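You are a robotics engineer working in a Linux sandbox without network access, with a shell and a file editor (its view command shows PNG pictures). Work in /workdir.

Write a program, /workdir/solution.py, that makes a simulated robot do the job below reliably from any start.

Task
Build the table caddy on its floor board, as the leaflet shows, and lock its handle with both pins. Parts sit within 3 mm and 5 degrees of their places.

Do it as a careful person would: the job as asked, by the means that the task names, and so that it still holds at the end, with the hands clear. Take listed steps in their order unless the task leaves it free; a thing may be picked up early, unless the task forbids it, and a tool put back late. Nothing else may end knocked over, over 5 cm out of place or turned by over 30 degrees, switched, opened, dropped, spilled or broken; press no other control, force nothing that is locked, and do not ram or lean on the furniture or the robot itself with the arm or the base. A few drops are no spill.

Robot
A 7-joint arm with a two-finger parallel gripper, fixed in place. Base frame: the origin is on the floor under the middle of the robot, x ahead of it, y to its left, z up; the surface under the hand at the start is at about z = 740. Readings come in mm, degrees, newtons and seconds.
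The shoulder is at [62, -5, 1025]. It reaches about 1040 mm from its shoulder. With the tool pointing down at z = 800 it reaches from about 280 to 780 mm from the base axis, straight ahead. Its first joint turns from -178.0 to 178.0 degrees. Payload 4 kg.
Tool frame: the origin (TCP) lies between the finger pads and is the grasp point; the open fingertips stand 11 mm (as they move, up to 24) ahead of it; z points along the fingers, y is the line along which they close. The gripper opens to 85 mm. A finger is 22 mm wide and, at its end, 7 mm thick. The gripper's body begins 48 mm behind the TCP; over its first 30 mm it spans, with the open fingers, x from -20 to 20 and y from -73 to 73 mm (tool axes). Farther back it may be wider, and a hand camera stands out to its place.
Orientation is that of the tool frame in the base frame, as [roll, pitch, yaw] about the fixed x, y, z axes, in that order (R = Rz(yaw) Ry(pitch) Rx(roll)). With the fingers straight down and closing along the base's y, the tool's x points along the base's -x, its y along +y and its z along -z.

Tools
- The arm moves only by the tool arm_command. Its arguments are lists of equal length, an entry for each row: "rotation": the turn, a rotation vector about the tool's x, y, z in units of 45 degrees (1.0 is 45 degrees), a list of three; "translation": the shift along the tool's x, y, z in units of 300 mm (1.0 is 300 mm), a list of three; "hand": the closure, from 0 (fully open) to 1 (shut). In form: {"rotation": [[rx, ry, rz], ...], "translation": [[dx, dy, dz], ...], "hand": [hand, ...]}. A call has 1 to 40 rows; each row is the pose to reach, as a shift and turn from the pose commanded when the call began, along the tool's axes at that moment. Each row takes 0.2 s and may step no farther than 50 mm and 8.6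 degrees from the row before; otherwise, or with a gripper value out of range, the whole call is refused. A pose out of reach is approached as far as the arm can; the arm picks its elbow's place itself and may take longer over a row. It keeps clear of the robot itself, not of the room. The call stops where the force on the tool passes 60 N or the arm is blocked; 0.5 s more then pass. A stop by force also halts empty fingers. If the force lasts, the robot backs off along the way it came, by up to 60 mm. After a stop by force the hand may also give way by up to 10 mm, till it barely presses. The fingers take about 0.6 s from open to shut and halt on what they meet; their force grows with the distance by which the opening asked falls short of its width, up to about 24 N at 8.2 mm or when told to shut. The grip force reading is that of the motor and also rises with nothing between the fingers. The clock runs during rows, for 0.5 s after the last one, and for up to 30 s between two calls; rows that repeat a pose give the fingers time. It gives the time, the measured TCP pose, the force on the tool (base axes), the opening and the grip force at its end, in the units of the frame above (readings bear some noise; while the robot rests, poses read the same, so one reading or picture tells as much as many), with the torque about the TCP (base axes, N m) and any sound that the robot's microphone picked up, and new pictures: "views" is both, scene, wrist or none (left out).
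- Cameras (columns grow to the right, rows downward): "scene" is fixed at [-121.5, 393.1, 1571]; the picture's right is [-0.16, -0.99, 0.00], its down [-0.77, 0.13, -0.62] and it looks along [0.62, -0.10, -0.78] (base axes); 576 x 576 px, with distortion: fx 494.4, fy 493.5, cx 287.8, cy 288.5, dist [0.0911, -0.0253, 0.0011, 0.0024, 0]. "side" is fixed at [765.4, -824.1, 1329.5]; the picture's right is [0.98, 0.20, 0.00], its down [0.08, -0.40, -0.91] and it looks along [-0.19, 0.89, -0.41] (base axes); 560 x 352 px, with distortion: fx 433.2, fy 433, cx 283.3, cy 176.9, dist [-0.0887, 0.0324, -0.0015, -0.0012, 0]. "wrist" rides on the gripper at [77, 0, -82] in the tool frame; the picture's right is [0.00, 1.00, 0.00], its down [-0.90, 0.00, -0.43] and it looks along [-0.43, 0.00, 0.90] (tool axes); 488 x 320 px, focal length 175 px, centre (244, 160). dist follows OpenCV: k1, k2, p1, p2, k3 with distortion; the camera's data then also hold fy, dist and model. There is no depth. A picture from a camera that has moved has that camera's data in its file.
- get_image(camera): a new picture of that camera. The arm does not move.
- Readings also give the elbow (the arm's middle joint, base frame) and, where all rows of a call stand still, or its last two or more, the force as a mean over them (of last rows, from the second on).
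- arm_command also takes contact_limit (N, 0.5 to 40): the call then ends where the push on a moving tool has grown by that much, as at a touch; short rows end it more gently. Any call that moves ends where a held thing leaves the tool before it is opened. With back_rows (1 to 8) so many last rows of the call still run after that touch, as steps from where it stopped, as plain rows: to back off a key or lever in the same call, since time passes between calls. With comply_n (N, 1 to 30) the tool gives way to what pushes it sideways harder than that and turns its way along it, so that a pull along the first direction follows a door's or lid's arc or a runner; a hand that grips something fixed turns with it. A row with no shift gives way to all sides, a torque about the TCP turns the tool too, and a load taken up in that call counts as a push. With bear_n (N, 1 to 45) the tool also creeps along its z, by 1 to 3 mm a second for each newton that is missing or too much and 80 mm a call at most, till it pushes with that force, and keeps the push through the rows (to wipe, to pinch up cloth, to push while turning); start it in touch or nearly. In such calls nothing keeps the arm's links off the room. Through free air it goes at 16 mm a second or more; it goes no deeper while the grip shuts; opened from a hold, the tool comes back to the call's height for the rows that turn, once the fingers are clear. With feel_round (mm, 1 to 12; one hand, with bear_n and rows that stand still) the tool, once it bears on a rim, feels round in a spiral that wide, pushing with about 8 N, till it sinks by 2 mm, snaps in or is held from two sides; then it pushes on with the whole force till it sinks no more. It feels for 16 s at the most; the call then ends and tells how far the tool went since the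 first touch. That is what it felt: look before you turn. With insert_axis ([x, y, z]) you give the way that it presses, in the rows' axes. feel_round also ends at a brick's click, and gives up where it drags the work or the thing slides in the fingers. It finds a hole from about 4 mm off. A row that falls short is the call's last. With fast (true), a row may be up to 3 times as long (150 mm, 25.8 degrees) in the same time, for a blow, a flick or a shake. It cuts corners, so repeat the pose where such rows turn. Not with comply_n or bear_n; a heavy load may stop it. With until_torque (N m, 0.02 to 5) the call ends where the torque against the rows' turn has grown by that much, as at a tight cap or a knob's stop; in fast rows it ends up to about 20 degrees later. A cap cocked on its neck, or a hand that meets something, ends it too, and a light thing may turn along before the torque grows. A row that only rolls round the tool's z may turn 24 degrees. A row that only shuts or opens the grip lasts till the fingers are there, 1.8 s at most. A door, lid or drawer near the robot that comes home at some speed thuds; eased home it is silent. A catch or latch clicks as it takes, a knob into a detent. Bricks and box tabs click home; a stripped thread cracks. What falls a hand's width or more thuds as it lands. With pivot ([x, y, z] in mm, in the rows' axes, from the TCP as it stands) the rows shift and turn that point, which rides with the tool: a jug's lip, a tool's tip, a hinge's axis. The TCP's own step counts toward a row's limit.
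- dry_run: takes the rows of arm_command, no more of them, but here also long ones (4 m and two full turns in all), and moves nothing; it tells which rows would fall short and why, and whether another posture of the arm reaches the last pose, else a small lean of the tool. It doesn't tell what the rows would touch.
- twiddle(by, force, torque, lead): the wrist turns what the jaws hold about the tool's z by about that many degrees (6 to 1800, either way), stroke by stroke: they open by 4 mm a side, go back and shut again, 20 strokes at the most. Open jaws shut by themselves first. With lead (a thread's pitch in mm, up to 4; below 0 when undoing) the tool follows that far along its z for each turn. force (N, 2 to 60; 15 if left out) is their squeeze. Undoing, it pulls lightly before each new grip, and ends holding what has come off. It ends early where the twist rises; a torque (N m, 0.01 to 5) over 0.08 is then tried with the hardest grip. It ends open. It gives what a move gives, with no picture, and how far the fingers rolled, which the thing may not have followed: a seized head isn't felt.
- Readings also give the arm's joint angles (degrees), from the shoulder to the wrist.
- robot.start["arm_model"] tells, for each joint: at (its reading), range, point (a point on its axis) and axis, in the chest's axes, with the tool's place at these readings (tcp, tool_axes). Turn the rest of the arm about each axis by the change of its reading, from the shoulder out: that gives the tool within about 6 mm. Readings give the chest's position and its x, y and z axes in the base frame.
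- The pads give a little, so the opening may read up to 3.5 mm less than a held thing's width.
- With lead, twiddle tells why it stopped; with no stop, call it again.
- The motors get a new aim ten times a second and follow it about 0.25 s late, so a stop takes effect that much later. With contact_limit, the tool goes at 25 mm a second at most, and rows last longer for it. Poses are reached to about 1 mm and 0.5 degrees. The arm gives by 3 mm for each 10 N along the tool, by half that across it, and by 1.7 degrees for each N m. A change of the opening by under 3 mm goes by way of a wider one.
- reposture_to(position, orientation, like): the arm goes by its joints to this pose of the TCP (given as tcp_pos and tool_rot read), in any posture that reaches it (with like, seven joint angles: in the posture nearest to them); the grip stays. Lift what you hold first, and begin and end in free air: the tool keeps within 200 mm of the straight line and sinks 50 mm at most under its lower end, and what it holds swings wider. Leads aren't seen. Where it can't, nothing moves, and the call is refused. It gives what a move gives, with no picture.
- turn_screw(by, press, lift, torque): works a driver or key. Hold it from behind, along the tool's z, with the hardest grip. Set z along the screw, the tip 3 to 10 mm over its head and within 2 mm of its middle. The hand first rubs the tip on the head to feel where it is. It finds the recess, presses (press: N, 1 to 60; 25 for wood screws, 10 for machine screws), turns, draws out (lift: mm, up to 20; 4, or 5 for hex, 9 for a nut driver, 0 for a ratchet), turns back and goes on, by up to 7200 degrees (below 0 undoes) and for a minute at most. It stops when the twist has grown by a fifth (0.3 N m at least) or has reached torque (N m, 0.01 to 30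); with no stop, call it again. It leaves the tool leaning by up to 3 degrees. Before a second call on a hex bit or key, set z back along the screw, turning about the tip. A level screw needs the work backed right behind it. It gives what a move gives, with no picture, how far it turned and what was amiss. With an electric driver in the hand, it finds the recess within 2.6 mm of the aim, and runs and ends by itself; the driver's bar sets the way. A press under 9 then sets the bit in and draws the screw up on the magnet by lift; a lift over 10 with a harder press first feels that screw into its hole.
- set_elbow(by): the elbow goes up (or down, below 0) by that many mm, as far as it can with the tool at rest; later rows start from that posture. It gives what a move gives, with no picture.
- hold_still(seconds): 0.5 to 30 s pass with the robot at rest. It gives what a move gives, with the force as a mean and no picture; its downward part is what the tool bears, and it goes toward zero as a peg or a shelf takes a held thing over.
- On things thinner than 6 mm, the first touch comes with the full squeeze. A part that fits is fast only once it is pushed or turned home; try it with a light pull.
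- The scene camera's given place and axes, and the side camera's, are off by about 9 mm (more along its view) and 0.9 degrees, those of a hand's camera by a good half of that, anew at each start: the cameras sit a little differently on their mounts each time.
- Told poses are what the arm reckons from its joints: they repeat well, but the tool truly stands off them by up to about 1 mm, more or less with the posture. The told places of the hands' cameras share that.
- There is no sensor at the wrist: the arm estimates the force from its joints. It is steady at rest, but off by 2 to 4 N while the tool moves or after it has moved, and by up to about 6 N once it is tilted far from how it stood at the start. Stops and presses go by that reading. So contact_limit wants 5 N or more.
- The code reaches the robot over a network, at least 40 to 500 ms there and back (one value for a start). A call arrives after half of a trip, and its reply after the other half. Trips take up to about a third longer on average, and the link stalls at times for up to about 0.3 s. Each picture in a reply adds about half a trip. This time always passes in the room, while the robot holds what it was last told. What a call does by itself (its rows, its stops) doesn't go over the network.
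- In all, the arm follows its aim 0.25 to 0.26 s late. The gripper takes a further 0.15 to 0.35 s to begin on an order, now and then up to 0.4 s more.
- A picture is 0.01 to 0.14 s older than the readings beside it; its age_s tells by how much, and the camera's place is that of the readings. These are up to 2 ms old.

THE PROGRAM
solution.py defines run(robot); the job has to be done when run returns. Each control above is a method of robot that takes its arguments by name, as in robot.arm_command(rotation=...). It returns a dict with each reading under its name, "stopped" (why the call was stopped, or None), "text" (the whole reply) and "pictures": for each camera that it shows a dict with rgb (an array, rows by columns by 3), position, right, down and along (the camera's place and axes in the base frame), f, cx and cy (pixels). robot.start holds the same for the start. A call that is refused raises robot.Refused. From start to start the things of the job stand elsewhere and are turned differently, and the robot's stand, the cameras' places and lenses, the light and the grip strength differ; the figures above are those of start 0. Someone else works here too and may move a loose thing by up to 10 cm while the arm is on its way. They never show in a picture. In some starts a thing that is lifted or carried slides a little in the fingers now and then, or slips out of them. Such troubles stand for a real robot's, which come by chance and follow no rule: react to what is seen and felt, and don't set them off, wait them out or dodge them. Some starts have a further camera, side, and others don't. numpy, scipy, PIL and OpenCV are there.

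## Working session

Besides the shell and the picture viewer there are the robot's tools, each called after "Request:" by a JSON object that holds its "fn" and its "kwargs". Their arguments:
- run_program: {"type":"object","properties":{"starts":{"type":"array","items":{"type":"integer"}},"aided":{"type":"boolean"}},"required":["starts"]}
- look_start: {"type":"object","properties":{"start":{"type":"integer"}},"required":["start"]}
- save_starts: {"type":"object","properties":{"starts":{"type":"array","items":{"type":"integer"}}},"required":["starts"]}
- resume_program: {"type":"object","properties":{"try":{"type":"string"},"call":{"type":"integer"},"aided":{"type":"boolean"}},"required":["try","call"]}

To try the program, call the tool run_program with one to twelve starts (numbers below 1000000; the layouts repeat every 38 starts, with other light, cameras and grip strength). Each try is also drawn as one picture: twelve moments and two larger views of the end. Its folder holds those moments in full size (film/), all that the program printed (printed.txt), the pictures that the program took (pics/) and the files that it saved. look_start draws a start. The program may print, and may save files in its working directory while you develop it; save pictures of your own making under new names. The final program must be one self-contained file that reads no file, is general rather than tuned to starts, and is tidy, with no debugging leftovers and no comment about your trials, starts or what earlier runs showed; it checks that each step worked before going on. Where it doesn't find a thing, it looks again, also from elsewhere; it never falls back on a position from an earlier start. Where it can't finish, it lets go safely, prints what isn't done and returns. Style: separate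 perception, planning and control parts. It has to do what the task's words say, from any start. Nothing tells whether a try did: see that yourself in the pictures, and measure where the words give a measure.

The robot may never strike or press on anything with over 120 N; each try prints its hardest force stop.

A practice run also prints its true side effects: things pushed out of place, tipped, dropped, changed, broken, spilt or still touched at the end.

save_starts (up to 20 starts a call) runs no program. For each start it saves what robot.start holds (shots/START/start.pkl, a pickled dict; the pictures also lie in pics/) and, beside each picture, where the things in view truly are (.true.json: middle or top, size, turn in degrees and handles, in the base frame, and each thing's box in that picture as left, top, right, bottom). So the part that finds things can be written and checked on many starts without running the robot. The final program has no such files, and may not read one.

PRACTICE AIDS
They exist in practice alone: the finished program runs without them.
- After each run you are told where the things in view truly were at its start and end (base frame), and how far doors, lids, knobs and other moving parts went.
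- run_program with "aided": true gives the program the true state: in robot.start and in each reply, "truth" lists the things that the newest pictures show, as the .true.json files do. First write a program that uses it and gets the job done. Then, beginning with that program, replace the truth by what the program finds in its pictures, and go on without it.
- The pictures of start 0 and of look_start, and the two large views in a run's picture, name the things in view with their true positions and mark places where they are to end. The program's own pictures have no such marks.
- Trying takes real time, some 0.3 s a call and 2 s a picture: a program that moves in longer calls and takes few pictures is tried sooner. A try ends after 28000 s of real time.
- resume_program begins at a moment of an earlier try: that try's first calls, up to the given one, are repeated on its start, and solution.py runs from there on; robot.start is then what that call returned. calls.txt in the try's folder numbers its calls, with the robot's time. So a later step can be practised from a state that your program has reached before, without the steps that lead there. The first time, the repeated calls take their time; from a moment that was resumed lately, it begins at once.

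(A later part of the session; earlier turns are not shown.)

```bash
cd /workdir && cat src/e_plan.py
```

```text
# ======================================================================================
# Planning
# ======================================================================================

POINTING_DOWN = turn(X * 180)
FINGER_ROOMS = (10.0, 6.0, 3.5, 2.0)     # on each side of a part before the fingers close, the widest that fits
HOLDER_DEPTH = {END_BOARD: TENON, RAIL: 18.0, DIVIDER: 18.0, PIN: PIN_SHANK}
SEAT_DEPTH = {END_BOARD: TENON, RAIL: 36.0, DIVIDER: 36.0, PIN: PIN_SHANK}
LEAST_ROOM = 0.35
SAG = 25.0                          # allowed for under a carried part, in case it slides
PALM_ROOM = Boxes.span((-28, 28), (-24, 24), (-70, -40))


class Reach:
    """What the arm can reach with its elbow up."""

    def __init__(self, start):
        model = start["arm_model"]
        points = np.array(model["point"]) + start["chest position"]
        self.shoulder = np.append(points[0, :2], points[1, 2])
        self.upper_arm = np.linalg.norm(points[3] - points[1])
        self.forearm = np.linalg.norm(points[5] - points[3])
        self.length = self.upper_arm + self.forearm - 15
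        self.hand = np.linalg.norm(np.add(model["tcp"], start["chest position"]) - points[5])

    def joints(self, tools):
        """Places of the wrist and the elbow for an array of tool poses."""
        wrist = tools[:, :3, 3] - self.hand * tools[:, :3, 2]
        length = np.linalg.norm(wrist - self.shoulder, axis=1, keepdims=True)
        outward = (wrist - self.shoulder) / length
        along = (self.upper_arm ** 2 - self.forearm ** 2 + length ** 2) / (2 * length)
        rise = np.sqrt(np.maximum(self.upper_arm ** 2 - along ** 2, 0))
        return wrist, self.shoulder + along * outward + rise * unit(Z - outward * outward[:, 2:])

    def judge(self, tools):
        """For each tool pose, the room left to the arm's limits (mm; a degree counts 3) and the last joint's angle."""
        wrist, elbow = self.joints(tools)
        fingers, forearm, offset = tools[:, :3, 2], unit(wrist - elbow), wrist - self.shoulder
        hinge = unit(np.cross(forearm, fingers))
        bend = np.degrees(np.arccos(np.clip(np.sum(forearm * fingers, axis=1), -1, 1)))
        twist = np.degrees(np.arccos(np.clip(np.sum(hinge * unit(np.cross(Z, offset)), axis=1), -1, 1)))
        roll = np.degrees(np.arctan2(np.sum(tools[:, :3, 0] * hinge, axis=1),
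                                     np.sum(tools[:, :3, 0] * np.cross(fingers, hinge), axis=1)))
        length = np.linalg.norm(offset, axis=1)
        room = np.min([self.length - length, length - 300, 3 * (112 - bend), 3 * (bend - 18),
                       3 * (135 - twist), np.linalg.norm(offset[:, :2], axis=1) - 230, 3 * (166 - np.abs(roll))], axis=0)
        return room, roll

    def follows(self, start, path, roll=None):
        """Whether the arm can follow a path from a pose at which its last joint stands at `roll`."""
        rooms, rolls = self.judge(np.concatenate([start[None], path]))
        rolls = np.unwrap(rolls, period=360)
        if roll is not None:
            rolls += 360 * round((roll - rolls[0]) / 360)
        return (np.abs(rolls).max() <= max(170, abs(rolls[0]) + 1) and abs(rolls[-1]) <= 180
                and rooms.min() >= min(-6, rooms[0] - 3, rooms[-1] - 3))

    def forearm_boxes(self, tools):
        return Boxes.join(Boxes.beam(wrist, elbow, Z, 55, 65, 45) for wrist, elbow in zip(*self.joints(tools)))

    def azimuth(self, point):
        return bearing(point[:2] - self.shoulder[:2])

    def polar(self, radius, azimuth, z):
        return np.append(self.shoulder[:2], z) + turn(Z * azimuth) @ X * radius


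class Grasp:
    """A pose of the tool in a part's frame, with the part's width there and how poor a hold it is.

    In a rough grasp the pads meet edges, not faces, so the part may turn as they close.
    """

    def __init__(self, shape, tool, width, cost=0.0, rough=False):
        self.tool, self.width, self.cost, self.rough = tool, width, cost, rough
        between = np.linspace(-40, fingertip(width), 30)[:, None, None] * Z + np.array([-14, 0, 14])[:, None] * X
        between = between.reshape(-1, 3)
        deepest = between[shape.boxes.distance_to(apply(tool, between)) < 1.5, 2].min(initial=10)
        self.standoff = max(42.0, fingertip(width) - deepest + 14)    # how far back the fingertips are clear of it

    def holds(self, width):
        """Whether shut fingers that stand this far apart have the part."""
        return width > 3 if self.rough else abs(width - self.width) < 2.3


# Where a shape can be held: closing axis, width, points between the pads, how far the fingertips pass them, cost.
GRIP_SITES = {
    END_BOARD: [(Y, 12, [(0, 0, 134), (0, 0, 112)], 16, 0.0), (X, 40, [(0, 0, 136)], 13, 0.4)],
    RAIL: [(Y, 8, [(x, 0, 5) for x in (-38, -20, 20, 38)], 13, 0.0),
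           (Y, 8, [(x, 0, 9) for x in (-22, 22)], 7, 0.3), (Z, 36, [(x, 0, 0) for x in (-60, -22, 22, 60)], 10, 0.4)],
    DIVIDER: [(Y, 8, [(x, 0, 7) for x in (-22, 0, 22)], 10, 0.0), (Z, 36, [(x, 0, 0) for x in (-20, 0, 20)], 10, 0.4)],
    BAR: [(axis, 16, [(x, 0, 0) for x in (-75, -56, -38, -22, 22, 38, 56, 75)], 10, 0.0) for axis in (Y, Z)],
    PIN: [(X, 15.8, [(0, y, 19) for y in (0, -8.5, 8.5, -11, 11)], 14, 0.0), (X, 15.8, [(0, 0, 23)], 3, 1.5),
          (Y, 7.8, [(0, 0, 19)], 13, 0.3), (Y, 7.8, [(0, 0, 23)], 3, 1.8)],
}


@functools.cache
def grasps_of(shape):
    """All the ways to hold a shape, among them those that keep the fingers off whatever it lies on."""
    volume = shape.boxes.half.prod(1)
    balance = volume @ shape.boxes.centre / volume.sum()
    weight = 8 * volume.sum() * 6e-6
    grasps = []
    for axis, width, points, depth, site_cost in GRIP_SITES[shape]:
        tip, fingers, palm = fingertip(width), finger_boxes(width + 1), palm_boxes(width)
        pad = np.stack(np.meshgrid(np.arange(-10, 11, 2), [0], tip - np.arange(1, 37, 2)), axis=-1).reshape(-1, 3)
        for point, angle in itertools.product(points, np.arange(0, 360, 7.5 if shape is END_BOARD else 15)):
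            approach = turn(axis * angle) @ np.roll(axis, 1)
            deep = pose(point + approach * (depth - tip), np.column_stack([np.cross(axis, approach), axis, approach]))
            tools = [deep]
            for ground in np.array([1, -1, 1, -1])[:, None] * np.repeat([np.roll(axis, 1), np.roll(axis, 2)], 2, axis=0):
                excess = (apply(deep, fingers.corners()) @ ground).max() - (shape.corners @ ground).max() + 1.2
                if excess > 0 and ground @ approach > -0.01:
                    tools.append(shifted(deep, -excess * ground))
            for tool in tools:
                touching = np.all([shape.boxes.distance_to(apply(tool, pad + side * (width / 2 - 0.4) * Y)) < 0.01
                                   for side in (-1, 1)], axis=0)
                if touching.sum() < 14 or fingers.moved(tool).clearance(shape.boxes) < 0.2:
                    continue
                contact = apply(tool, pad[touching])
                radius = np.linalg.norm(contact - contact.mean(0), axis=1).mean()
                cost = site_cost + 12 / touching.sum() + weight * np.linalg.norm(contact.mean(0) - balance) / radius / 25
                for hand in (tool, tool @ flat(0, 0, 0, 180)):
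                    if Boxes.join([palm, PALM_ROOM]).moved(hand).clearance(shape.boxes) > 0.5:
                        grasps.append(Grasp(shape, hand, width, cost))
    return grasps


def pinches_of(part):
    """Rough grasps of a loose part, with the fingertips level however it leans."""
    shape, frame = part.shape, part.pose
    skin = np.linspace(shape.edges[:, 0], shape.edges[:, 1], 60).reshape(-1, 3)
    across, grasps = unit(np.cross(Z + 0.01 * X, frame[:3, :3] @ shape.long_axis)), []
    for closing, tilt in itertools.product((across, np.cross(across, Z)), (0, 15, -15, 30, -30, 45, -45)):
        approach = turn(closing * tilt) @ -Z
        axes = inverse(frame) @ pose(part.middle(), np.column_stack([np.cross(closing, approach), closing, approach]))
        points = apply(inverse(axes), skin)
        for site in np.arange(-80, 81, 8):
            band = points[np.abs(points[:, 0] - site) < 10]
            if len(band) == 0 or abs(band[:, 0].mean() - site) > 7 or not 7 < np.ptp(band[:, 1]) < 64:
                continue
            left, right = band[:, 1].min(), band[:, 1].max()
            contact = max(band[np.abs(band[:, 1] - side) < 0.5, 2].min() for side in (left, right))
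            width = round(right - left)
            for depth, yaw in itertools.product((3.5, 6, 11), (0, 180)):
                tool = axes @ flat(site, (left + right) / 2, contact + depth - fingertip(width), yaw)
                if hand_boxes(width + 3).moved(tool).clearance(shape.boxes) > 0.2:
                    grasps.append(Grasp(shape, tool, width, abs(site) / 60 + 6 / depth, rough=True))
    return grasps


class Station:
    """A place where a part can rest, and the straight way by which it gets there or leaves.

    `depth` of the way's `run` lies inside a socket. The part starts on it tipped by the rotation vector `lean`.
    """

    def __init__(self, local, parent=None, way_in=-Z, depth=0.0, run=None, cost=0.0, lean=(0, 0, 0)):
        self.local, self.parent, self.cost = local, parent, cost
        self.local_way, self.depth, self.lean = way_in, depth, lean
        self.run = depth + 22 if run is None else run

    @property
    def frame(self):
        return self.parent.pose if self.parent else np.eye(4)

    @property
    def pose(self):
        return self.frame @ self.local

    @property
    def way_in(self):
        return self.frame[:3, :3] @ self.local_way

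    def short_of(self, distance):
        tipped = turn(np.multiply(self.lean, np.clip((distance - 6) / 10, 0, 1)))
        return self.frame @ pose(self.local[:3, 3] - distance * tipped @ self.local_way, tipped @ self.local[:3, :3])

    def twins(self, shape):
        return [Station(self.local @ twin, self.parent, self.local_way, self.depth, self.run, self.cost, self.lean)
                for twin in shape.twins]


def tool_coordinates(tool):
    """Position, swing away from pointing down, and turn about the vertical: six numbers that blend well."""
    axis = np.cross(-Z, tool[:3, 2])
    swing = unit(axis) * np.degrees(np.arctan2(np.linalg.norm(axis), -tool[2, 2]))
    return np.array([*tool[:3, 3], *swing[:2], bearing(turn(-swing) @ tool[:3, 0])])


def tool_pose(coordinates):
    x, y, z, swing_x, swing_y, yaw = coordinates
    return pose((x, y, z), turn((swing_x, swing_y, 0)) @ turn(Z * yaw) @ POINTING_DOWN)


def smooth_path(waypoints, step, turn_step=7.5):
    """Tool poses, one for each row, through waypoints in tool coordinates, eased at the ends and corners.

    `step` is the longest shift of a row: one number, or one for each leg.
    """
    waypoints = np.array(waypoints)
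    legs = np.diff(waypoints, axis=0)
    rows = np.maximum(np.linalg.norm(legs[:, :3], axis=1) / step,
                      (np.linalg.norm(legs[:, 3:5], axis=1) + np.abs(legs[:, 5])) / turn_step)
    stamps = np.append(0, np.cumsum(rows + 1e-6))
    times = np.linspace(0, stamps[-1], int(np.ceil(stamps[-1])) + 1)
    samples = np.column_stack([np.interp(times, stamps, column) for column in waypoints.T])
    padded = np.vstack([samples[:1], samples, samples[-1:], samples[-1:]])
    return np.array([tool_pose(c) for c in (padded[:-2] + padded[1:-1] + padded[2:]) / 3])


def keeps_clear(boxes, sag, start, path, obstacles, margin):
    """Whether boxes that ride on the tool, `sag` lower, pass the obstacles with a margin that shrinks toward the ends."""
    def clearance(tool):
        return boxes.moved(shifted(tool, -sag * Z)).clearance(obstacles, margin + 2)

    ends = [(end, clearance(end) - 1.5) for end in (start, path[-1])]
    for tool in path[np.argsort(np.abs(np.arange(len(path)) - len(path) / 2))]:
        needed = min(margin, *(room + (margin + 2) * np.linalg.norm((tool - end)[:3, 3] * (0.006, 0.006, 0.001))
                               for end, room in ends))
        if clearance(tool) < needed:
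            return False
    return True


class Planner:
    """Chooses grasps, resting places and paths that the arm reaches and that touch nothing."""

    def __init__(self, scene, reach):
        self.scene, self.reach = scene, reach
        self.failures = []          # tool poses at which a move has gone wrong

    def obstacles(self, without=None):
        return Boxes.join([TABLE] + [body.boxes().grown(10 if body.shape is LEAFLET else 0)
                                     for body in self.scene.things() if body is not without])

    def hand_room(self, tools, width, obstacles):
        """How well the hand clears the obstacles at these poses: 0 is not at all, 1 is enough, 3 is amply."""
        room = np.inf
        for boxes, enough in ((finger_boxes(width), 0.7), (palm_boxes(width), 5.0)):
            if room > LEAST_ROOM:
                swept = Boxes.join(boxes.moved(tool) for tool in tools)
                room = min(room, swept.clearance(obstacles, 3 * enough) / enough)
        return room

    def opening(self, tool, grasp, obstacles):
        """The opening with which the fingers can come to a grasp or leave it, and the room that they have then."""
        tools = [tool @ pose(-distance * Z) for distance in np.linspace(0, grasp.standoff, 4)]
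        for rank, side in enumerate(FINGER_ROOMS):
            room = self.hand_room(tools, grasp.width + 2 * side, obstacles)
            if room > 1:
                break
        return grasp.width + 2 * side, min(room, (3, 2, 1.3, 0.8)[rank])

    def costs(self, part, station, grasps):
        """What it costs to take or leave a part at a station with each grasp; infinite where it can't be done."""
        obstacles, holds = self.obstacles(part), np.array([grasp.tool for grasp in grasps])
        way = np.array([station.short_of(d) for d in np.linspace(0, station.run, 2 + int(station.run / 20))])
        tools, away, back = way[0] @ holds, way[-1] @ holds, way[0] @ holds
        back[:, :3, 3] -= np.array([[grasp.standoff] for grasp in grasps]) * tools[:, :3, 2]
        margins, rolls = zip(*(self.reach.judge(t) for t in (tools, away, back)))
        margin = np.where(np.ptp(rolls, axis=0) < 90, np.min(np.add(margins, [[0], [0], [5]]), axis=0), -np.inf)
        tilt = np.degrees(np.arccos(np.clip(-tools[:, 2, 2], -1, 1)))
        failed = sum((np.abs(tools - tool)[:, :3] * (60, 60, 60, 1)).max((1, 2)) < 12 for tool in self.failures)
        extra = station.cost + tilt / 60 + 1.5 * np.maximum(0, 1 - margin / 45) ** 2 + 0.5 * failed
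        costs = np.full(len(grasps), np.inf)
        for i in np.nonzero((margin > -5) & (tilt < 93))[0]:
            room = self.hand_room(way @ holds[i], grasps[i].width, obstacles)
            if room > LEAST_ROOM:
                room = min(room, self.opening(tools[i], grasps[i], obstacles)[1])
            if room > LEAST_ROOM and self.reach.forearm_boxes(np.array([tools[i], away[i]])).clearance(obstacles) > 15:
                blind = obstacles.hide(apply(away[i], HAND_CAMERA), station.pose[None, :3, 3] + Z)[0]
                costs[i] = extra[i] + 0.15 * (3 - room) + 4 * max(0, 1 - room) + 0.4 * blind
        return costs

    def cheapest(self, part, grasps, so_far, stations):
        """The best (cost, grasp, station), given what each grasp has cost so far."""
        usable = np.nonzero(np.isfinite(so_far))[0]
        best = (np.inf, None, None)
        for station in stations if len(usable) else []:
            costs = so_far[usable] + self.costs(part, station, [grasps[i] for i in usable])
            if costs.min() < best[0]:
                best = (costs.min(), grasps[usable[costs.argmin()]], station)
        return best

    def source_of(self, part):
        """Where a part rests now, with the way by which it comes free."""
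        if part.parent is None:     # it may have been measured a little too deep in whatever it lies on
            return Station(shifted(part.pose, (min(self.scene.sunk(part), 3) + 0.7) * Z))
        if part.shape is BAR:
            return Station(part.pose, run=0)
        return Station(part.pose, depth=(SEAT_DEPTH if self.scene.floor in part.lineage() else HOLDER_DEPTH)[part.shape])

    def taking(self, part, grasps=None):
        """The grasps of a part, all exact ones unless given, and what it costs to take it with each."""
        grasps = grasps or grasps_of(part.shape)
        return grasps, np.array([grasp.cost for grasp in grasps]) + self.costs(part, self.source_of(part), grasps)

    def next_move(self, parts, goals, grasp=None):
        """The (part, grasp, station) that fills the hardest of the goals, or else leads toward one by way of a rest.

        A goal is a list of stations that serve alike; `grasp` is given for a part that is in the hand already.
        Returns None if there is no such move.
        """
        ways = [(part, [grasp], np.zeros(1)) if grasp else (part, *self.taking(part)) for part in parts]
        goals = [[twin for station in goal for twin in station.twins(parts[0].shape)] for goal in goals]
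        table = [[(*self.cheapest(*way, goal), way[0]) for way in ways] for goal in goals]
        pairings = [[row[i] for row, i in zip(table, order)] for order in itertools.permutations(range(len(ways)))]
        pairing = min(pairings, key=lambda moves: sum(min(move[0], 50) for move in moves))

        def options():
            yield sorted(pairing, key=lambda move: -move[0])
            yield sorted(sum(table, []), key=lambda move: move[0])
            yield ((*self.by_way_of_rest(*way, sum(goals, [])), way[0]) for way in ways)
            yield ((*self.into_the_open(part), part) for part in parts if part.parent is None)

        return next(((part, grasp, station) for moves in options() for _, grasp, station, part in moves if grasp), None)

    def into_the_open(self, part):
        """The best way to pinch an awkwardly lying part and bring it to a free spot."""
        return self.cheapest(part, *self.taking(part, pinches_of(part)), self.open_places(part, [part.pose[:3, :3]]))

    def by_way_of_rest(self, part, grasps, so_far, goals):
        """The best first move to a resting place from which one or two more grasps bring a part to a goal."""
        rests, every = self.rests(part), grasps_of(part.shape)
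        if not rests:
            return np.inf, None, None
        holding = np.array([grasp.cost for grasp in every]) + 3
        at_rest = np.array([self.costs(part, rest, every) for rest in rests])
        finish = holding + np.min([self.costs(part, goal, every) for goal in goals], axis=0)
        once = (at_rest + finish).min(1)
        twice = (at_rest + holding + (at_rest + once[:, None]).min(0)).min(1)
        for rest, onward in zip(rests, np.minimum(once, twice)):
            rest.cost += onward
        return self.cheapest(part, grasps, so_far, [rest for rest in rests if np.isfinite(rest.cost)])

    def free_spots(self, part, count):
        """Places on the table, among the things on it, that have most room around them."""
        things = [body for body in self.scene.things() if body is not part]
        outline = cv2.convexHull(Boxes.join(body.boxes() for body in things).corners()[:, :2].astype(np.float32))
        grid = np.array([self.reach.polar(radius, azimuth, TABLE_Z + 5) for radius in range(380, 640, 30)
                         for azimuth in range(-90, 135, 3)])
        grid = grid[[cv2.pointPolygonTest(outline, tuple(spot[:2]), True) > 15 for spot in grid]]
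        lying = Boxes.join(body.boxes() for body in things)
        standing = Boxes.join(body.boxes() for body in things if body.shape.wood != "board")
        room, ground = lying.distance_to(grid), np.full(len(grid), TABLE_Z)
        for kit in self.scene.kits.values():
            inside = (kit.shape.high[:2] - np.abs(apply(inverse(kit.pose), grid)[:, :2])).min(1)
            holders = Boxes.join([standing, kit.boxes().subset(slice(1, None))])
            on_board = np.minimum(inside + 15, holders.distance_to(grid + 9 * Z))
            room, ground = np.where(inside > 15, on_board, room), np.where(inside > 15, kit.pose[2, 3], ground)
        merit = np.minimum(room, 60) + 0.3 * np.minimum(standing.distance_to(grid + 60 * Z), 200)
        spots = []
        for _ in range(count):
            best = merit.argmax()
            spots.append((grid[best, :2], ground[best]))
            merit[np.linalg.norm(grid - grid[best], axis=1) < 110] = -np.inf
        return spots

    def open_places(self, part, rotations, cost=0.0):
        """Stations at free spots for a part that is turned in one of these ways, and then about the vertical."""
        others = Boxes.join(body.boxes() for body in self.scene.things() if body is not part)
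        frames = [resting_pose(part.shape, turn(Z * yaw) @ rotation, ground, spot)
                  for spot, ground in self.free_spots(part, 3) for rotation in rotations for yaw in range(0, 360, 45)]
        return [Station(frame, cost=cost) for frame in frames
                if part.shape.boxes.moved(shifted(frame, 6 * Z)).clearance(others) > 5]

    def rests(self, part):
        """Places where a part can be put down to take it in another grasp."""
        shape = part.shape
        rotations = [rotation @ twin[:3, :3] for rotation in resting_turns(shape)[:2] for twin in shape.twins]
        stations = self.open_places(part, list({tuple(np.round(turned[2]) + 0): turned for turned in rotations}.values()))
        if shape is BAR:
            stations += self.open_places(part, [turn(Y * 90), turn(Y * -90)], 1.0)
        for kit, local in self.scene.holders(shape):
            if self.scene.vacant(kit.pose @ local, part):
                stations += Station(local, kit, depth=HOLDER_DEPTH[shape], cost=0.3).twins(shape)
        return stations

    def route(self, start, goal, width, part=None, roll=None):
        """The lowest free path between two tool poses, with `part` in the hand if given; None if there is none."""
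        obstacles, movers = self.obstacles(part), [(hand_boxes(width), 0.0)]
        if part:
            movers += [(part.shape.boxes.moved(self.scene.in_hand(part)), sag) for sag in (0.0, SAG)]
        paths = [path for path in self.paths(start, goal, 28 if part else 38) if self.reach.follows(start, path, roll)]
        for (margin, count), path in itertools.product(((20, 3), (6, 2), (0, 2)), paths):
            if (all(keeps_clear(boxes, sag, start, path, obstacles, margin) for boxes, sag in movers[:count])
                    and self.reach.forearm_boxes(path[::2]).clearance(obstacles) > margin / 2):
                return path
        return None

    def corner(self, end, height, inward):
        """A waypoint over the end of a path; where the arm is too short, the hand points outward to make up for it."""
        outward = unit(end[:2] - self.reach.shoulder[:2])
        choices = [np.r_[end[:2] - inward * outward, height, end[3:5] + lean * outward[::-1] * (1, -1), end[5]]
                   for lean in (0, 8, 16, 24, 32)]
        wrists = self.reach.joints(np.array([tool_pose(choice) for choice in choices]))[0]
        spare = self.reach.length - np.linalg.norm(wrists - self.reach.shoulder, axis=1)
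        return choices[np.argmax(spare > 12)]

    def paths(self, start, goal, speed):
        """Ways between two tool poses: straight, or lifted and drawn in toward the robot; the lowest first."""
        first, last = tool_coordinates(start), tool_coordinates(goal)
        detours = [(0, 0), *itertools.product((25, 50, 80, 110, 140, 180, 220, 270, 320), (0, 50, 120))]
        for (lift, inward), extra in itertools.product(sorted(detours, key=lambda d: d[0] + 1.2 * d[1]), (0, -360, 360)):
            last[5] = first[5] + wrap(last[5] - first[5]) + extra
            height = max(min(first[2], last[2]) + lift, first[2], last[2])
            corners = [self.corner(end, height, inward) for end in (first, last) if lift]
            waypoints = np.array([first, *corners, last])
            yield smooth_path(waypoints, np.clip(np.linalg.norm(np.diff(waypoints[:, :3], axis=0), axis=1) / 4, 10, speed))
```

```bash
cd /workdir && cat src/f_control.py
```

```text
# ======================================================================================
# Control
# ======================================================================================

class Trouble(Exception):
    """A step did not go as it should."""


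class Moved(Trouble):
    """A thing is not where it was thought to be."""

    def __init__(self, body):
        super().__init__(f"the {body.name} is not where it was")
        self.body = body


class Stuck(Trouble):
    """The planner knows no way on."""


class GiveUp(Exception):
    """The job cannot be finished."""


LOOKOUT_Z = 1060.0
RETRY_OFFSETS = [(0, 0), (0, 0), (0, 1.4), (0, -1.4), (1.3, 0), (-1.3, 0), (1.2, 1.4), (-1.2, -1.4), (1.2, -1.4),
                 (-1.2, 1.4), (0, 2.8), (0, -2.8), (2.6, 0), (-2.6, 0)]


class Arm:
    """The robot's arm and hand. Every move is given from the measured pose, so that errors don't add up."""

    def __init__(self, robot):
        self.robot, self.closure, self.hand = robot, 0.0, Body("hand", None)
        self.note(robot.start)

    def note(self, reply):
        self.pose = pose(reply["tcp_pos"], Rotation.from_euler("xyz", reply["tool_rot"], degrees=True).as_matrix())
        self.hand.local = self.pose
        self.width = float(np.clip(reply["width"], 0, FULL_OPENING))
        self.joints, self.elbow = reply["joint angles"], np.array(reply["elbow"], float)
        self.stopped = reply.get("stopped")

    def call(self, control, **arguments):
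        try:
            self.note(getattr(self.robot, control)(**arguments))
        except self.robot.Refused as refusal:
            raise Trouble(f"the robot refused a move: {refusal}") from refusal

    def follow(self, path, **options):
        """Goes through these tool poses, a row each. Returns False if the arm was stopped on the way."""
        path, origin = list(path), self.pose
        while path:
            rows = [inverse(origin) @ tool for tool in path[:40]]
            turns = [turn_vector(row[:3, :3]) for row in rows]
            count = next((i for i, vector in enumerate(turns) if np.linalg.norm(vector) > 165), len(rows))
            self.call("arm_command", rotation=[(vector / 45).tolist() for vector in turns[:count]],
                      translation=[(row[:3, 3] / 300).tolist() for row in rows[:count]],
                      hand=[self.closure] * count, views="none", **options)
            if self.stopped:
                return False
            origin, path = path[count - 1], path[count:]
        return True

    def glide(self, goal, step=15.0, **options):
        """A straight move."""
        first, last = tool_coordinates(self.pose), tool_coordinates(goal)
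        last[5] = first[5] + wrap(last[5] - first[5])
        return self.follow(smooth_path([first, last], step, 4.0), **options)

    def settle(self, goal, tries=2):
        """Takes up what friction in the joints has left of a move."""
        for _ in range(tries):
            distance, angle = gap(self.pose, goal)
            if distance > 0.35 or angle > 0.15:
                self.glide(goal)

    def set_opening(self, width):
        widths, closures = (0, 8.3, 17.3, 25.3, 41.9, 67.8, FULL_OPENING), (1, 0.9, 0.8, 0.7, 0.5, 0.2, 0)
        self.closure = float(np.interp(width, widths, closures))
        self.follow([self.pose] * 3)

    def rest(self):
        self.call("hold_still", seconds=0.5)

    def picture(self, camera):
        return self.robot.get_image(camera=camera)["pictures"][camera]


class Worker:
    """The skills: looking, travelling, taking a part and putting it somewhere."""

    def __init__(self, robot):
        self.arm, self.reach = Arm(robot), Reach(robot.start)
        self.scene = Scene(robot.start, self.arm.hand)
        self.planner = Planner(self.scene, self.reach)
        self.held, self.grasp = None, None
        self.aim = np.eye(4)        # the tool pose at which the present move is to take or leave a part

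    # ---- looking

    def view(self, name, picture):
        tool = self.arm.pose
        boxes = hand_boxes(round(self.arm.width)).grown(1.5).moved(tool)
        if name == "wrist":
            eye = np.array([picture["position"]], float)
            boxes = boxes.subset([boxes.subset(i).distance_to(eye)[0] > 8 for i in range(len(boxes.centre))])
        else:
            ends = (apply(tool, -self.reach.hand * Z), self.reach.shoulder)
            boxes = Boxes.join([boxes] + [Boxes.beam(end, self.arm.elbow, Z, 55, 55, 45) for end in ends])
        return self.scene.view(name, picture, boxes)

    def look(self, cameras=("wrist", "scene")):
        self.arm.rest()
        self.check_hold()
        return [self.view(name, self.arm.picture(name)) for name in cameras]

    def lookout(self, spot, height, roll):
        """A tool pose over a spot, drawn in as far as the arm needs, with the last joint at about `roll`."""
        azimuth = self.reach.azimuth(spot)
        radius = max(np.linalg.norm(spot[:2] - self.reach.shoulder[:2]), 340)
        while True:
            tool = pose(self.reach.polar(radius, azimuth, height), turn(Z * (azimuth + roll)) @ POINTING_DOWN)
            if self.reach.judge(tool[None])[0][0] > 35 or radius < 340:
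                return tool
            radius -= 15

    def look_from_above(self, spot, roll):
        hanging = apply(self.scene.in_hand(self.held), self.held.shape.corners)[:, 2].max() if self.held else 0
        self.travel(self.lookout(spot, LOOKOUT_Z + max(0, hanging - 70), roll))
        return self.look(self.scene.mounts)

    def seek(self, body, views=()):
        """Finds a thing that is not where it was thought to be, looking from further places if need be."""
        spot, side = body.middle(), np.sign(self.arm.joints[6])
        near_views = [view for view in views if view.name == "wrist"]
        for swing, roll in ((0, 60), (0, 150), (0, -60), (-22, -140), (22, -90), (-40, 0), (40, 90)):
            try:
                fresh = self.look_from_above(apply(flat(0, 0, 0, swing), spot), roll * side)
            except Moved:
                raise
            except Trouble:
                continue
            if near_views and self.scene.locate(body, near_views + fresh, spot, 240 if swing == 0 else 520):
                if body.parent or body not in self.scene.parts.values() or self.held:
                    return
                close_views = self.views_around(body.middle())
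                if not close_views or self.scene.find(body, close_views, body.middle(), 60):
                    return
                fresh += close_views
            near_views += [view for view in fresh if view.name == "wrist"]
        raise GiveUp(f"the {body.name} is nowhere to be seen")

    def views_around(self, spot):
        """Pictures of a spot from close by and from several sides."""
        views, side = [], np.sign(self.arm.joints[6])
        for roll in (120, 20, -80):
            for height in (150, 230):
                tool = self.lookout(spot, spot[2] + height, roll * side)
                if hand_boxes(round(self.arm.width)).moved(tool).clearance(self.planner.obstacles()) > 25:
                    with contextlib.suppress(Trouble):
                        self.travel(tool)
                        views += self.look()
                        break
        return views

    def check_on(self, body, views, bar_shifted=False):
        """Makes sure that a thing at rest is where it is thought to be."""
        before = body.pose
        if not self.scene.follow_up(body, views, bar_shifted):
            raise Moved(body)
        distance, angle = gap(before, body.pose)
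        if distance > 9 or angle > 5:
            raise Trouble(f"the {body.name} has shifted")

    def check_hold(self):
        """Notices a part that has left the fingers."""
        if self.held and not self.grasp.holds(self.arm.width):
            part, self.held = self.held, None
            part.put(part.pose)
            self.scene.placed.discard(part)
            self.arm.set_opening(self.grasp.width + 2 * FINGER_ROOMS[-1])
            self.arm.glide(self.arm.pose @ pose(-self.grasp.standoff * Z), step=10.0)
            raise Moved(part)

    # ---- moving

    def raise_elbow(self):
        """The arm lets its elbow drift aside, while the planner reckons with it up."""
        sag = self.reach.joints(self.arm.pose[None])[1][0, 2] - self.arm.elbow[2]
        if sag > 20:
            self.arm.call("set_elbow", by=sag)
            self.check_hold()

    def travel(self, goal):
        """Takes the hand to a pose through free air."""
        for _ in range(3):
            path = self.planner.route(self.arm.pose, goal, round(self.arm.width), self.held, self.arm.joints[6])
            if path is None:
                self.feel_to(shifted(self.arm.pose, np.clip(LOOKOUT_Z - self.arm.pose[2, 3], 0, 40) * Z))
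                continue
            arrived = self.arm.follow(path)
            self.check_hold()
            if not arrived:
                break
            self.raise_elbow()
            distance, angle = gap(self.arm.pose, goal)
            if distance < 8 and angle < 4:
                return
        raise Trouble("the arm did not get through")

    def ease_to(self, goal):
        """A slow, straight move."""
        self.arm.glide(goal, step=6.0)
        self.check_hold()

    def feel_to(self, goal, limit=8.0):
        """A straight move that ends at a touch. Returns how far it fell short."""
        self.arm.glide(goal, step=5.0, contact_limit=limit)
        self.check_hold()
        return gap(self.arm.pose, goal)[0]

    def carrying(self, frame):
        """The tool pose that brings the held part to this pose."""
        return frame @ inverse(self.scene.in_hand(self.held))

    # ---- taking and putting

    def take(self, part, grasp):
        arm, scene, source = self.arm, self.scene, self.planner.source_of(part)
        self.aim = source.pose @ grasp.tool
        opening = self.planner.opening(self.aim, grasp, self.planner.obstacles(part))[0]
        arm.set_opening(opening)
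        self.travel(self.aim @ pose(-grasp.standoff * Z))
        self.check_on(part, self.look())
        tool = part.pose @ grasp.tool
        arm.glide(tool @ pose((8 - grasp.standoff) * Z))
        if self.feel_to(tool @ pose(-8 * Z)) > 3 or self.feel_to(tool) > 3:
            arm.glide(tool @ pose(-grasp.standoff * Z))
            raise Moved(part)
        arm.settle(tool)
        miss = inverse(tool) @ arm.pose
        arm.set_opening(0)
        if not grasp.holds(arm.width):
            arm.set_opening(opening)
            arm.glide(tool @ pose(-grasp.standoff * Z))
            raise Moved(part)
        part.anchor = inverse(grasp.tool @ in_pad_plane(miss))
        scene.hang(part)
        self.held, self.grasp = part, grasp
        if source.run:
            self.ease_to(shifted(arm.pose, -source.run * source.way_in))

    def measure_hold(self, station, views, refine=True):
        """Corrects where the held part sits in the fingers and makes sure that it can still get to its station.

        Returns whether it has slid.
        """
        part = self.held
        seen, slid = self.scene.follow_hold(part, views, refine)
        if not seen and part.shape is not PIN:
            raise Trouble(f"the {part.name} is not seen where it should be in the fingers")
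        if slid > LEAST_SLIDE:
            self.grasp = Grasp(part.shape, inverse(part.anchor), self.grasp.width)
            if np.isinf(self.planner.costs(part, station, [self.grasp])[0]):
                raise Trouble(f"the {part.name} has slid too far in the fingers")
        return slid > LEAST_SLIDE

    def hovering(self, station):
        """The tool pose that holds the part before a station; higher over a socket, as far as the arm reaches."""
        extras = (35, 18, 0) if station.way_in[2] < -0.9 else (0,)
        tools = np.array([self.carrying(station.short_of(station.run + extra)) for extra in extras])
        return next((tool for tool, margin in zip(tools, self.reach.judge(tools)[0]) if margin > 8), tools[-1])

    def hover(self, station):
        self.aim = self.carrying(station.pose)
        self.travel(self.hovering(station))

    def line_up(self, station):
        """Measures the held part and its station, and brings the part to just before the way in."""
        near = False
        for _ in range(6):
            views = self.look()
            slid = self.measure_hold(station, views, not (near and self.held.shape is PIN))   # its tip merges with a hole
            if station.parent:
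                self.check_on(station.parent, views)
            near = not slid
            goal = self.carrying(station.short_of(station.depth + 5)) if near else self.hovering(station)
            distance, angle = gap(self.arm.pose, goal)
            self.ease_to(goal)
            if near and distance < 2 and angle < 0.8:
                return

    def push_in(self, station, offset):
        """Moves the held part along its way in till it meets something. Returns how far it is from its place."""
        stages = np.arange(station.depth + 1.5, 4, -9.0 if np.any(station.lean) else -16.5)
        for distance in np.append(stages, -6):
            goal = shifted(self.carrying(station.short_of(distance)), offset)
            if self.feel_to(goal, 9.0) > 3 and distance > 0:
                break
            if distance > station.depth:
                self.arm.settle(goal)
        return (station.pose - self.held.pose)[:3, 3] @ station.way_in

    def put(self, station):
        """Lowers the held part into a station and lets go of it there."""
        part = self.held
        if self.grasp.rough:
            return self.lay_down(station)
        self.hover(station)
        for x, y in RETRY_OFFSETS:
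            self.line_up(station)
            short = self.push_in(station, station.pose[:3, :3] @ (x, y, 0))
            if short < (5.0 if part.shape is PIN else 2.5):
                return self.let_go(station)
            if part.shape is PIN and abs(short - station.depth) < 8:    # it stands on the rim: that tells how low it hangs
                felt = shifted(part.pose, (short - station.depth + 0.4) * station.way_in)
                part.anchor = shifted(part.anchor, (inverse(self.arm.pose) @ felt - part.anchor)[:3, 3])
                self.scene.hang(part)
            self.ease_to(self.carrying(station.short_of(station.depth + 8)))
            self.ease_to(self.hovering(station))
        raise Trouble(f"the {part.name} does not go in")

    def lay_down(self, station):
        """Lowers the held part over a free spot, however it hangs in the fingers, till it touches, and lets go."""
        self.hover(station)
        self.feel_to(shifted(self.carrying(station.pose), -25 * Z), 7.0)
        self.let_go(Station(self.held.pose))

    def enter_hole(self, station):
        """Brings the tip of the held bar into an end board. A miss shows as the light caddy gives way."""
        floor = station.parent
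        for across, up in RETRY_OFFSETS[:6]:
            self.line_up(station)
            before, offset = floor.pose, floor.pose[:3, :3] @ (0, across, up)
            tools = [shifted(self.carrying(station.short_of(station.depth + way)), offset) for way in (1.5, -14, 8)]
            self.ease_to(tools[0])
            self.arm.settle(tools[0])
            entered = self.feel_to(tools[1], 7.0) < 3 and self.scene.follow_up(floor, self.look())
            if entered and gap(before, floor.pose)[0] < 3:
                return
            self.ease_to(tools[2])
        raise Trouble("the handle bar does not go into its hole")

    def slide(self, station):
        """Pushes the held bar on along its length to a station."""
        distance = (station.pose - self.held.pose)[:3, 3] @ station.way_in
        for left in np.linspace(distance, 0, 2 + int(abs(distance) / 40))[1:]:
            self.feel_to(self.carrying(station.short_of(left)), 7.0)

    def rock(self, station, stroke):
        """The end boards lean with the bar that rubs in them: ever shorter strokes leave them upright round it."""
        strokes = [0] + [reach * (-1) ** i for i, reach in enumerate(np.arange(stroke, 1.5, -0.8))] + [0, 0]
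        self.arm.follow(self.carrying(station.short_of(-way))
                        for way in np.interp(np.arange(0, len(strokes) - 1, 0.2), range(len(strokes)), strokes))
        self.check_hold()
        self.arm.settle(self.carrying(station.pose))

    def let_go(self, station):
        part, self.held = self.held, None
        tool = self.arm.pose
        part.put(station.pose, station.parent)
        self.scene.placed.add(part)
        self.arm.set_opening(self.planner.opening(tool, self.grasp, self.planner.obstacles(part))[0])
        self.arm.glide(tool @ pose(-self.grasp.standoff * Z), step=10.0)
        self.check_on(part, self.look(), bar_shifted=part.shape is BAR)
```

```bash
cd /workdir && cat src/g_job.py; cat x_debug.py
```

```text
# ======================================================================================
# The job
# ======================================================================================

STEPS = {END_BOARD: "both end boards", RAIL: "both side rails", DIVIDER: "the divider", BAR: "the handle bar",
         PIN: "both pins"}
BALANCED_X = SLOT_X - 3     # the middle of a bar that is balanced in one end board
MOST_SETBACKS = 30
MOST_MOVES = 60


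class Job(Worker):
    """The leaflet's steps, in their order."""

    def __init__(self, robot):
        super().__init__(robot)
        self.first_views = [self.view(name, picture) for name, picture in robot.start["pictures"].items()]
        self.centrings = 0

    # ---- finding things

    def survey(self):
        """Finds everything on the table and corrects the cameras' places."""
        scene, arm = self.scene, self.arm
        camera = next(view for view in self.first_views if view.name == "scene").pose
        spot = apply(camera, Z * (TABLE_Z - camera[2, 3]) / camera[2, 2])
        seed = flat(0, 0, TABLE_Z - FLOOR.low[2])
        spot = propose(self.first_views, scene.usual, [(FLOOR, np.eye(4))], seed, spot, 450, Boxes.join([]), 1)[0][1][:3, 3]
        arm.glide(shifted(arm.pose, max(0, LOOKOUT_Z - arm.pose[2, 3]) * Z), step=30)
        self.straighten_arm()
        side = np.sign(arm.joints[6])
        for scale in (1.0, 0.8, 1.15):
            views = []
            for swing, roll, inward in ((0, 150, 0.9), (-8, 70, 1), (8, -70, 1)):
                views += self.look_from_above(apply(flat(0, 0, 0, swing * side), spot) * inward * scale, roll * side)
            if scene.align_cameras(views, spot):
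                break
            side = -side
        else:
            raise GiveUp("the floor board is nowhere to be seen")
        for body in (scene.kits["end kit"], scene.leaflet, scene.kits["rail kit"], scene.bar):
            if not scene.find(body, views, scene.floor.middle(), 520):
                body.put(scene.floor.pose)
                self.seek(body, views)
            scene.calibrate(views)
        for roll in (-140, -50, 45, 140):
            with contextlib.suppress(Trouble):
                self.travel(self.lookout(scene.floor.middle(), 900, roll * side))
                views += self.look(["wrist"])
        scene.calibrate(views)

    def straighten_arm(self):
        """Brings the arm into the elbow-up posture that the planner reckons with."""
        joints = self.arm.joints
        if joints[1] < 0 or abs(joints[4]) > 45:
            azimuth = self.reach.azimuth(self.arm.pose[:3, 3])
            self.arm.call("reposture_to", position=self.arm.pose[:3, 3].tolist(), orientation=[180, 0, azimuth + 120],
                          like=[azimuth, 20, 0, 80, 0, 80, 120])

    # ---- what is done and what is not

    def sitter(self, shape, parent, local):
        """The part that sits in a seat, if any."""
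        for part in self.scene.parts.values():
            if part.shape is shape and part.parent is parent:
                gaps = [gap(part.local @ twin, local) for twin in shape.twins]
                if any(distance < 3 and angle < 5 for distance, angle in gaps):
                    return part
        return None

    def open_seats(self, shape):
        return [seat for seat in self.scene.seats(shape) if not self.sitter(shape, *seat)]

    def spare(self, shape):
        seated = [self.sitter(shape, *seat) for seat in self.scene.seats(shape)]
        return [part for part in self.scene.parts.values() if part.shape is shape and part not in seated]

    def undone(self):
        return [shape for shape in STEPS if self.open_seats(shape)]

    def off_centre(self, limit, most_tries):
        """Whether the handle bar is to be centred once more."""
        return abs(self.scene.bar.local[0, 3]) > limit and self.centrings < most_tries

    # ---- the steps

    def fetch(self, parts, goals):
        """Gets one of the parts into the hand, a loose one first. Returns the station that it is to be brought to."""
        parts = [self.held] if self.held else [part for part in parts if part.parent is None] or parts
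        move = self.planner.next_move(parts, goals, self.grasp if self.held else None)
        if move is None:
            raise Stuck(f"no way to bring the {parts[0].name} to its place")
        if not self.held:
            self.take(*move[:2])
        return move[2]

    def fit_part(self, shape):
        """Puts an end board, a slat or a pin in from above. A pin leans away from the end board till it is past it."""
        goals = [[Station(local, parent, depth=SEAT_DEPTH[shape], lean=Y * 5 * np.sign(local[0, 3]) * (shape is PIN))]
                 for parent, local in self.open_seats(shape)]
        self.put(self.fetch(self.spare(shape), goals))

    def start_handle(self):
        """Pushes the bar through one end board till it is balanced there."""
        floor, bar = self.scene.floor, self.scene.bar
        entries = [Station(flat(-side * BALANCED_X, 0, HOLE_Z), floor, side * X, depth=134) for side in (1, -1)]
        station = self.fetch([bar], [entries])
        if station.parent is not floor:
            return self.put(station)
        self.hover(station)
        self.enter_hole(station)
        self.slide(station)
        self.let_go(station)

    def push_handle(self):
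        """Takes the bar that hangs in an end board and pushes it on: through the other one, or just to the middle."""
        floor, bar = self.scene.floor, self.scene.bar
        offset, begin = bar.local[0, 3], Station(bar.local, floor)
        target = np.sign(offset) * BALANCED_X if abs(offset) > BALANCED_X + 15 else 0.0
        level = min((flat(target, 0, HOLE_Z) @ twin for twin in BAR.twins), key=lambda seat: gap(seat, bar.local)[1])
        home = Station(level, floor, -np.sign(offset) * X, depth=36, run=abs(offset - target))
        grasp = self.planner.cheapest(bar, *self.planner.taking(bar), [home])[1]
        if grasp is None:
            raise Stuck("no way to push the handle bar through")
        self.take(bar, grasp)
        try:
            if abs(offset) > 25 and not target:
                self.enter_hole(home)
            else:
                self.centrings += not target
                self.measure_hold(home, self.look())
        except Trouble:
            if self.held:
                self.ease_to(self.carrying(begin.pose))
                self.let_go(begin)
            raise
        self.slide(home)
        if not target:
            self.scene.follow_up(floor, self.look())
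            self.rock(home, 9.0 if len(self.scene.family(bar)) == 1 else 2.5)
        self.let_go(home)

    def next_step(self):
        """Does the next move that the leaflet asks for. Returns False if there is none."""
        bar, undone = self.scene.bar, self.undone()
        if not undone:
            return False
        if self.held and self.held.shape is not undone[0]:
            self.set_down()
        elif undone[0] is PIN and len(self.open_seats(PIN)) == 2 and not self.held and self.off_centre(1.3, 2):
            self.push_handle()
        elif undone[0] is not BAR:
            self.fit_part(undone[0])
        elif bar.parent is self.scene.floor:
            self.push_handle()
        else:
            self.start_handle()
        return True

    def centre_handle(self):
        """Sets the pinned bar right if the pins have drawn it aside. Returns whether it was touched."""
        if self.off_centre(1.8, 4):
            with contextlib.suppress(Stuck):
                self.push_handle()
                return True
        return False

    def inspect(self):
        """Checks each part of the caddy from above, with the hand well clear."""
        floor, side = self.scene.floor, np.sign(self.arm.joints[6])
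        views = self.look_from_above(floor.middle(), 80 * side) + self.look_from_above(floor.middle(), -80 * side)
        for part in self.scene.parts.values():
            if not self.scene.confirmed(views, [part]) or part.shape is END_BOARD:
                self.check_on(part, views, bar_shifted=True)

    def recover(self, trouble):
        """Finds again whatever has moved or is lost; after other trouble, checks on everything."""
        scene = self.scene
        lost = [body for body in (scene.floor, *scene.parts.values()) if body not in scene.things()]
        if isinstance(trouble, Moved):
            lost += [trouble.body] * (trouble.body not in lost)
        elif self.held and (isinstance(trouble, Stuck) or self.grasp.rough):
            return self.get_rid_of_part()
        elif not lost:
            views = self.look_from_above(scene.floor.middle(), 60 * np.sign(self.arm.joints[6]))
            if self.held:
                scene.follow_hold(self.held, views)
                self.grasp = Grasp(self.held.shape, inverse(self.held.anchor), self.grasp.width)
            roots = {part.lineage()[-1] for part in scene.parts.values()} - {scene.hand} | {scene.floor}
            lost = [root for root in scene.things() if root in roots
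                    and (not scene.follow_up(root, views, bar_shifted=True)
                         or isinstance(trouble, Stuck) and root in scene.parts.values())]
        for body in lost:
            self.seek(body)

    def build(self):
        trouble, setbacks = None, 0
        for _ in range(MOST_MOVES):
            try:
                if trouble:
                    self.recover(trouble)
                    trouble = None
                if not self.next_step():
                    self.inspect()
                    if not self.undone() and not self.centre_handle():
                        return
            except Trouble as setback:
                trouble, setbacks = setback, setbacks + (6 if isinstance(setback, Stuck) else 1)
                if not isinstance(setback, Moved):
                    self.planner.failures.append(self.aim)
                if setbacks > MOST_SETBACKS:
                    break
        raise GiveUp(str(trouble or "the parts do not stay in their places"))

    def set_down(self):
        """Puts the held part into a holder or onto the table."""
        rest = self.planner.cheapest(self.held, [self.grasp], np.zeros(1), self.planner.rests(self.held))[2]
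        if rest is None:
            raise Stuck(f"no place to set the {self.held.name} down")
        self.put(rest)

    def get_rid_of_part(self):
        """Lays the held part down as it hangs in the fingers."""
        places = self.planner.open_places(self.held, [self.held.pose[:3, :3]])
        station = self.planner.cheapest(self.held, [self.grasp], np.zeros(1), places)[2]
        spot, ground = self.planner.free_spots(self.held, 1)[0]
        self.lay_down(station or Station(resting_pose(self.held.shape, self.held.pose[:3, :3], ground + 20, spot)))

    def stand_down(self):
        """Puts down whatever is held and takes the hand away."""
        for way in (self.set_down, self.get_rid_of_part):
            with contextlib.suppress(Trouble):
                if self.held:
                    way()
        with contextlib.suppress(Trouble):
            self.travel(self.lookout(self.arm.pose[:3, 3], LOOKOUT_Z, 0))


def run(robot):
    job = Job(robot)
    try:
        job.survey()
        job.build()
        print("The caddy is built and its handle is locked with both pins.")
    except (GiveUp, Trouble) as reason:
        job.stand_down()
        print(f"Stopped: {reason}. Not fitted: {', '.join(STEPS[shape] for shape in job.undone()) or 'nothing'}.")
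import pickle, time, traceback, sys
np.set_printoptions(suppress=True,precision=2,linewidth=200)
_LOG=open('log.txt','w'); _D={'n':0,'truth':None,'t':0,'calls':0,'pics':0}
def _p(*a): print(f"[{_D['calls']:3d} {_D['t']:5.0f}]",*a,file=_LOG,flush=True)
def _p6(T): return np.r_[T[:3,3],turn_vector(T[:3,:3])]
class _Robot:
    def __init__(s,r): s.r=r; s.start=r.start; s.Refused=r.Refused
    def __getattr__(s,k):
        f=getattr(s.r,k)
        def g(**kw):
            rep=f(**kw); _D['calls']+=1; _D['t']=rep.get('time',_D['t']) or _D['t']
            if rep.get('truth'): _D['truth']=rep['truth']
            if k!='get_image':
                _D['last']=rep
                snd=[l for l in rep['text'].splitlines() if 'sound' in l.lower() or 'heard' in l.lower()]
                if rep.get('stopped') or snd or k=='set_elbow' or (k=='arm_command' and 'contact_limit' in kw): _p('   ',k,len(kw.get('hand',[])),np.array(rep['tcp_pos']),'F',np.array(rep['force']),'w',rep['width'],(rep.get('stopped') or '')[:45],np.array(rep['joint angles']) if k=='set_elbow' else '',snd or '')
            return rep
        return g
_NAMES={END_BOARD:'end board',RAIL:'side rail',DIVIDER:'short divider',BAR:'handle bar',PIN:'locking pin',FLOOR:'caddy floor'}
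def _err(b):
    c=[t for t in _D['truth'] or [] if t['name']==_NAMES.get(b.shape)]
    if not c: return ''
    t=min(c,key=lambda t:np.linalg.norm(t['centre']-b.middle())); return f"err {np.round(b.middle()-t['centre'],1)} tilt {t['tilt']}"
def _overlay(views,bodies,scene,tag):
    ims=[]
    for v in views[:3]:
        S=EdgeSamples(v,bodies,solids_of(scene.things())); s=2 if v.name=='wrist' else 4
        im=cv2.resize(v.rgb,None,fx=s,fy=s,interpolation=cv2.INTER_CUBIC)
        if S.count:
            off,con=S.measure(1.5)
            for p,o,c in zip(S.pixels,off,con):
                q=(p+0.5)*s-0.5; cv2.circle(im,(int(q[0]*16),int(q[1]*16)),12,(0,255,0) if abs(o)<0.7 and c>0.04 else (255,0,255),-1,cv2.LINE_AA,4)
        if v.name!='wrist':
            c=np.clip(v.project(bodies[-1].middle())[0],80,v.size-80).astype(int); im=im[(c[1]-80)*s:(c[1]+80)*s,(c[0]-70)*s:(c[0]+70)*s]
        ims.append(cv2.copyMakeBorder(im,0,max(0,640-im.shape[0]),0,0,0)[:640])
    cv2.imwrite(f"o{_D['calls']:03d}_{tag}.jpg",np.hstack(ims)[...,::-1],[1,88])
def _state(scene):
    B=[scene.hand,scene.grip,scene.floor,scene.leaflet,*scene.kits.values(),*scene.parts.values()]
    return dict(bodies={b.name:(b.local.copy(),b.parent.name if b.parent else None,b in scene.placed) for b in B},anchors={b.name:b.anchor for b in B},mounts={n:m.local.copy() for n,m in scene.mounts.items()},usual=scene.usual)
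def _dump(scene,views,tag,extra):
    vs=[dict(name=v.name,png=cv2.imencode('.png',v.rgb)[1],told=v.told,focal=v.focal,centre=v.centre,dist=v.distortion,boxes=(v.robot_boxes.centre,v.robot_boxes.half,v.robot_boxes.axes)) for v in views]
    pickle.dump(dict(state=_state(scene),views=vs,truth=_D['truth'],extra=extra),open(f"d{_D['calls']:03d}_{tag}.pkl",'wb'))
def _wrap(cls,name,pre=None,post=None):
    f=getattr(cls,name)
    def g(self,*a,**k):
        x=pre(self,*a,**k) if pre else None
        r=f(self,*a,**k)
        if post: post(self,x,r,*a,**k)
        return r
    setattr(cls,name,g)
def _sup(s,views,bodies): return ' '.join(f'{v.name[:2]}{a:.2f}/{n}' for v in views[:3] for a,n in [s.support([v],bodies)])
def _pre_up(s,b,views,*a,**k): _dump(s,views,'up',b.name); return b.pose
def _post_up(s,x,r,b,views,*a,**k):
    _p('follow_up',b.name,r,'moved',_p6(inverse(x)@b.pose),f'barx {s.bar.local[0,3]:.1f}' if s.bar.parent is s.floor else '',_sup(s,views,[b]),_err(b)); _overlay(views,s.family(b.lineage()[-1])[:-1]+[s.family(b.lineage()[-1])[-1]],s,'up')
def _pre_hold(s,b,views,*a,**k): _dump(s,views,'hold',b.name)
def _post_hold(s,x,r,b,views,*a,**k): _p('hold',b.name,r[0],f'{r[1]:.1f}','slid',_p6(s.in_hand(b)@inverse(_D['anchor'])),_sup(s,views,[b]),_err(b)); _overlay(views,[b],s,'hold')
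_wrap(Scene,'follow_up',_pre_up,_post_up); _wrap(Scene,'follow_hold',_pre_hold,_post_hold)
_wrap(Scene,'find',lambda s,b,views,*a,**k:_dump(s,views,'find',(b.name,a)) if _D['calls']>40 else None,lambda s,x,r,b,views,*a,**k:_p('find',b.name,r,_p6(b.pose),f'{s.support(views,[b])[0]:.2f}',_err(b)))
def _desc(s,g,part): return f'{"ROUGH "*g.rough}w{g.width:.0f} tip{np.round(apply(g.tool,Z*fingertip(g.width)))} tilt{np.degrees(np.arccos(min(1,-(part@g.tool)[2,2]))):.0f}'
_wrap(Worker,'take',lambda s,part,g:_p('TAKE',part.name,_desc(s,g,part.pose)),lambda s,x,r,*a:(_D.update(anchor=s.held.anchor),_p('  taken w',s.arm.width,np.array(s.arm.joints))))
_wrap(Worker,'put',lambda s,st:_p('PUT',st.parent and st.parent.name,_p6(st.local),_desc(s,s.grasp,st.pose)))
_wrap(Worker,'enter_hole',lambda s,st:_p('ENTER',_p6(st.local),_desc(s,s.grasp,st.pose)))
_wrap(Worker,'seek',lambda s,b,*a:_p('SEEK',b.name,b.middle()))
_wrap(Worker,'views_around',lambda s,b:_p('EXAMINE',b))
_wrap(Worker,'lay_down',lambda s,st:_p('LAY',_p6(st.pose)))
_wrap(Job,'inspect',lambda s:_p('INSPECT'),lambda s,x,r:_p('  ',{n:np.round(_p6(p.local),1).tolist() for n,p in s.scene.parts.items()}))
_wrap(Worker,'push_in',None,lambda s,x,r,st,*a:_p('  pushed: short',round(r,1),'off',_p6(inverse(st.pose)@s.held.pose),np.array(s.arm.joints)))
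_ti=Trouble.__init__
def _tinit(s,*a): Exception.__init__(s,*a); _p('TROUBLE',*a); _D.setdefault('tr',[]).append(f"{_D['calls']}:{a[0][4:40]}")
Trouble.__init__=_tinit
_run=run
def run(robot):
    t=time.process_time()
    try: _run(_Robot(robot))
    except Exception: _p(traceback.format_exc()); print(traceback.format_exc()[-300:])
    _p('cpu',time.process_time()-t); print('troubles:',len(_D.get('tr',[])),list(dict.fromkeys(_D.get('tr',[])))[:4],'t',_D['t'])
```

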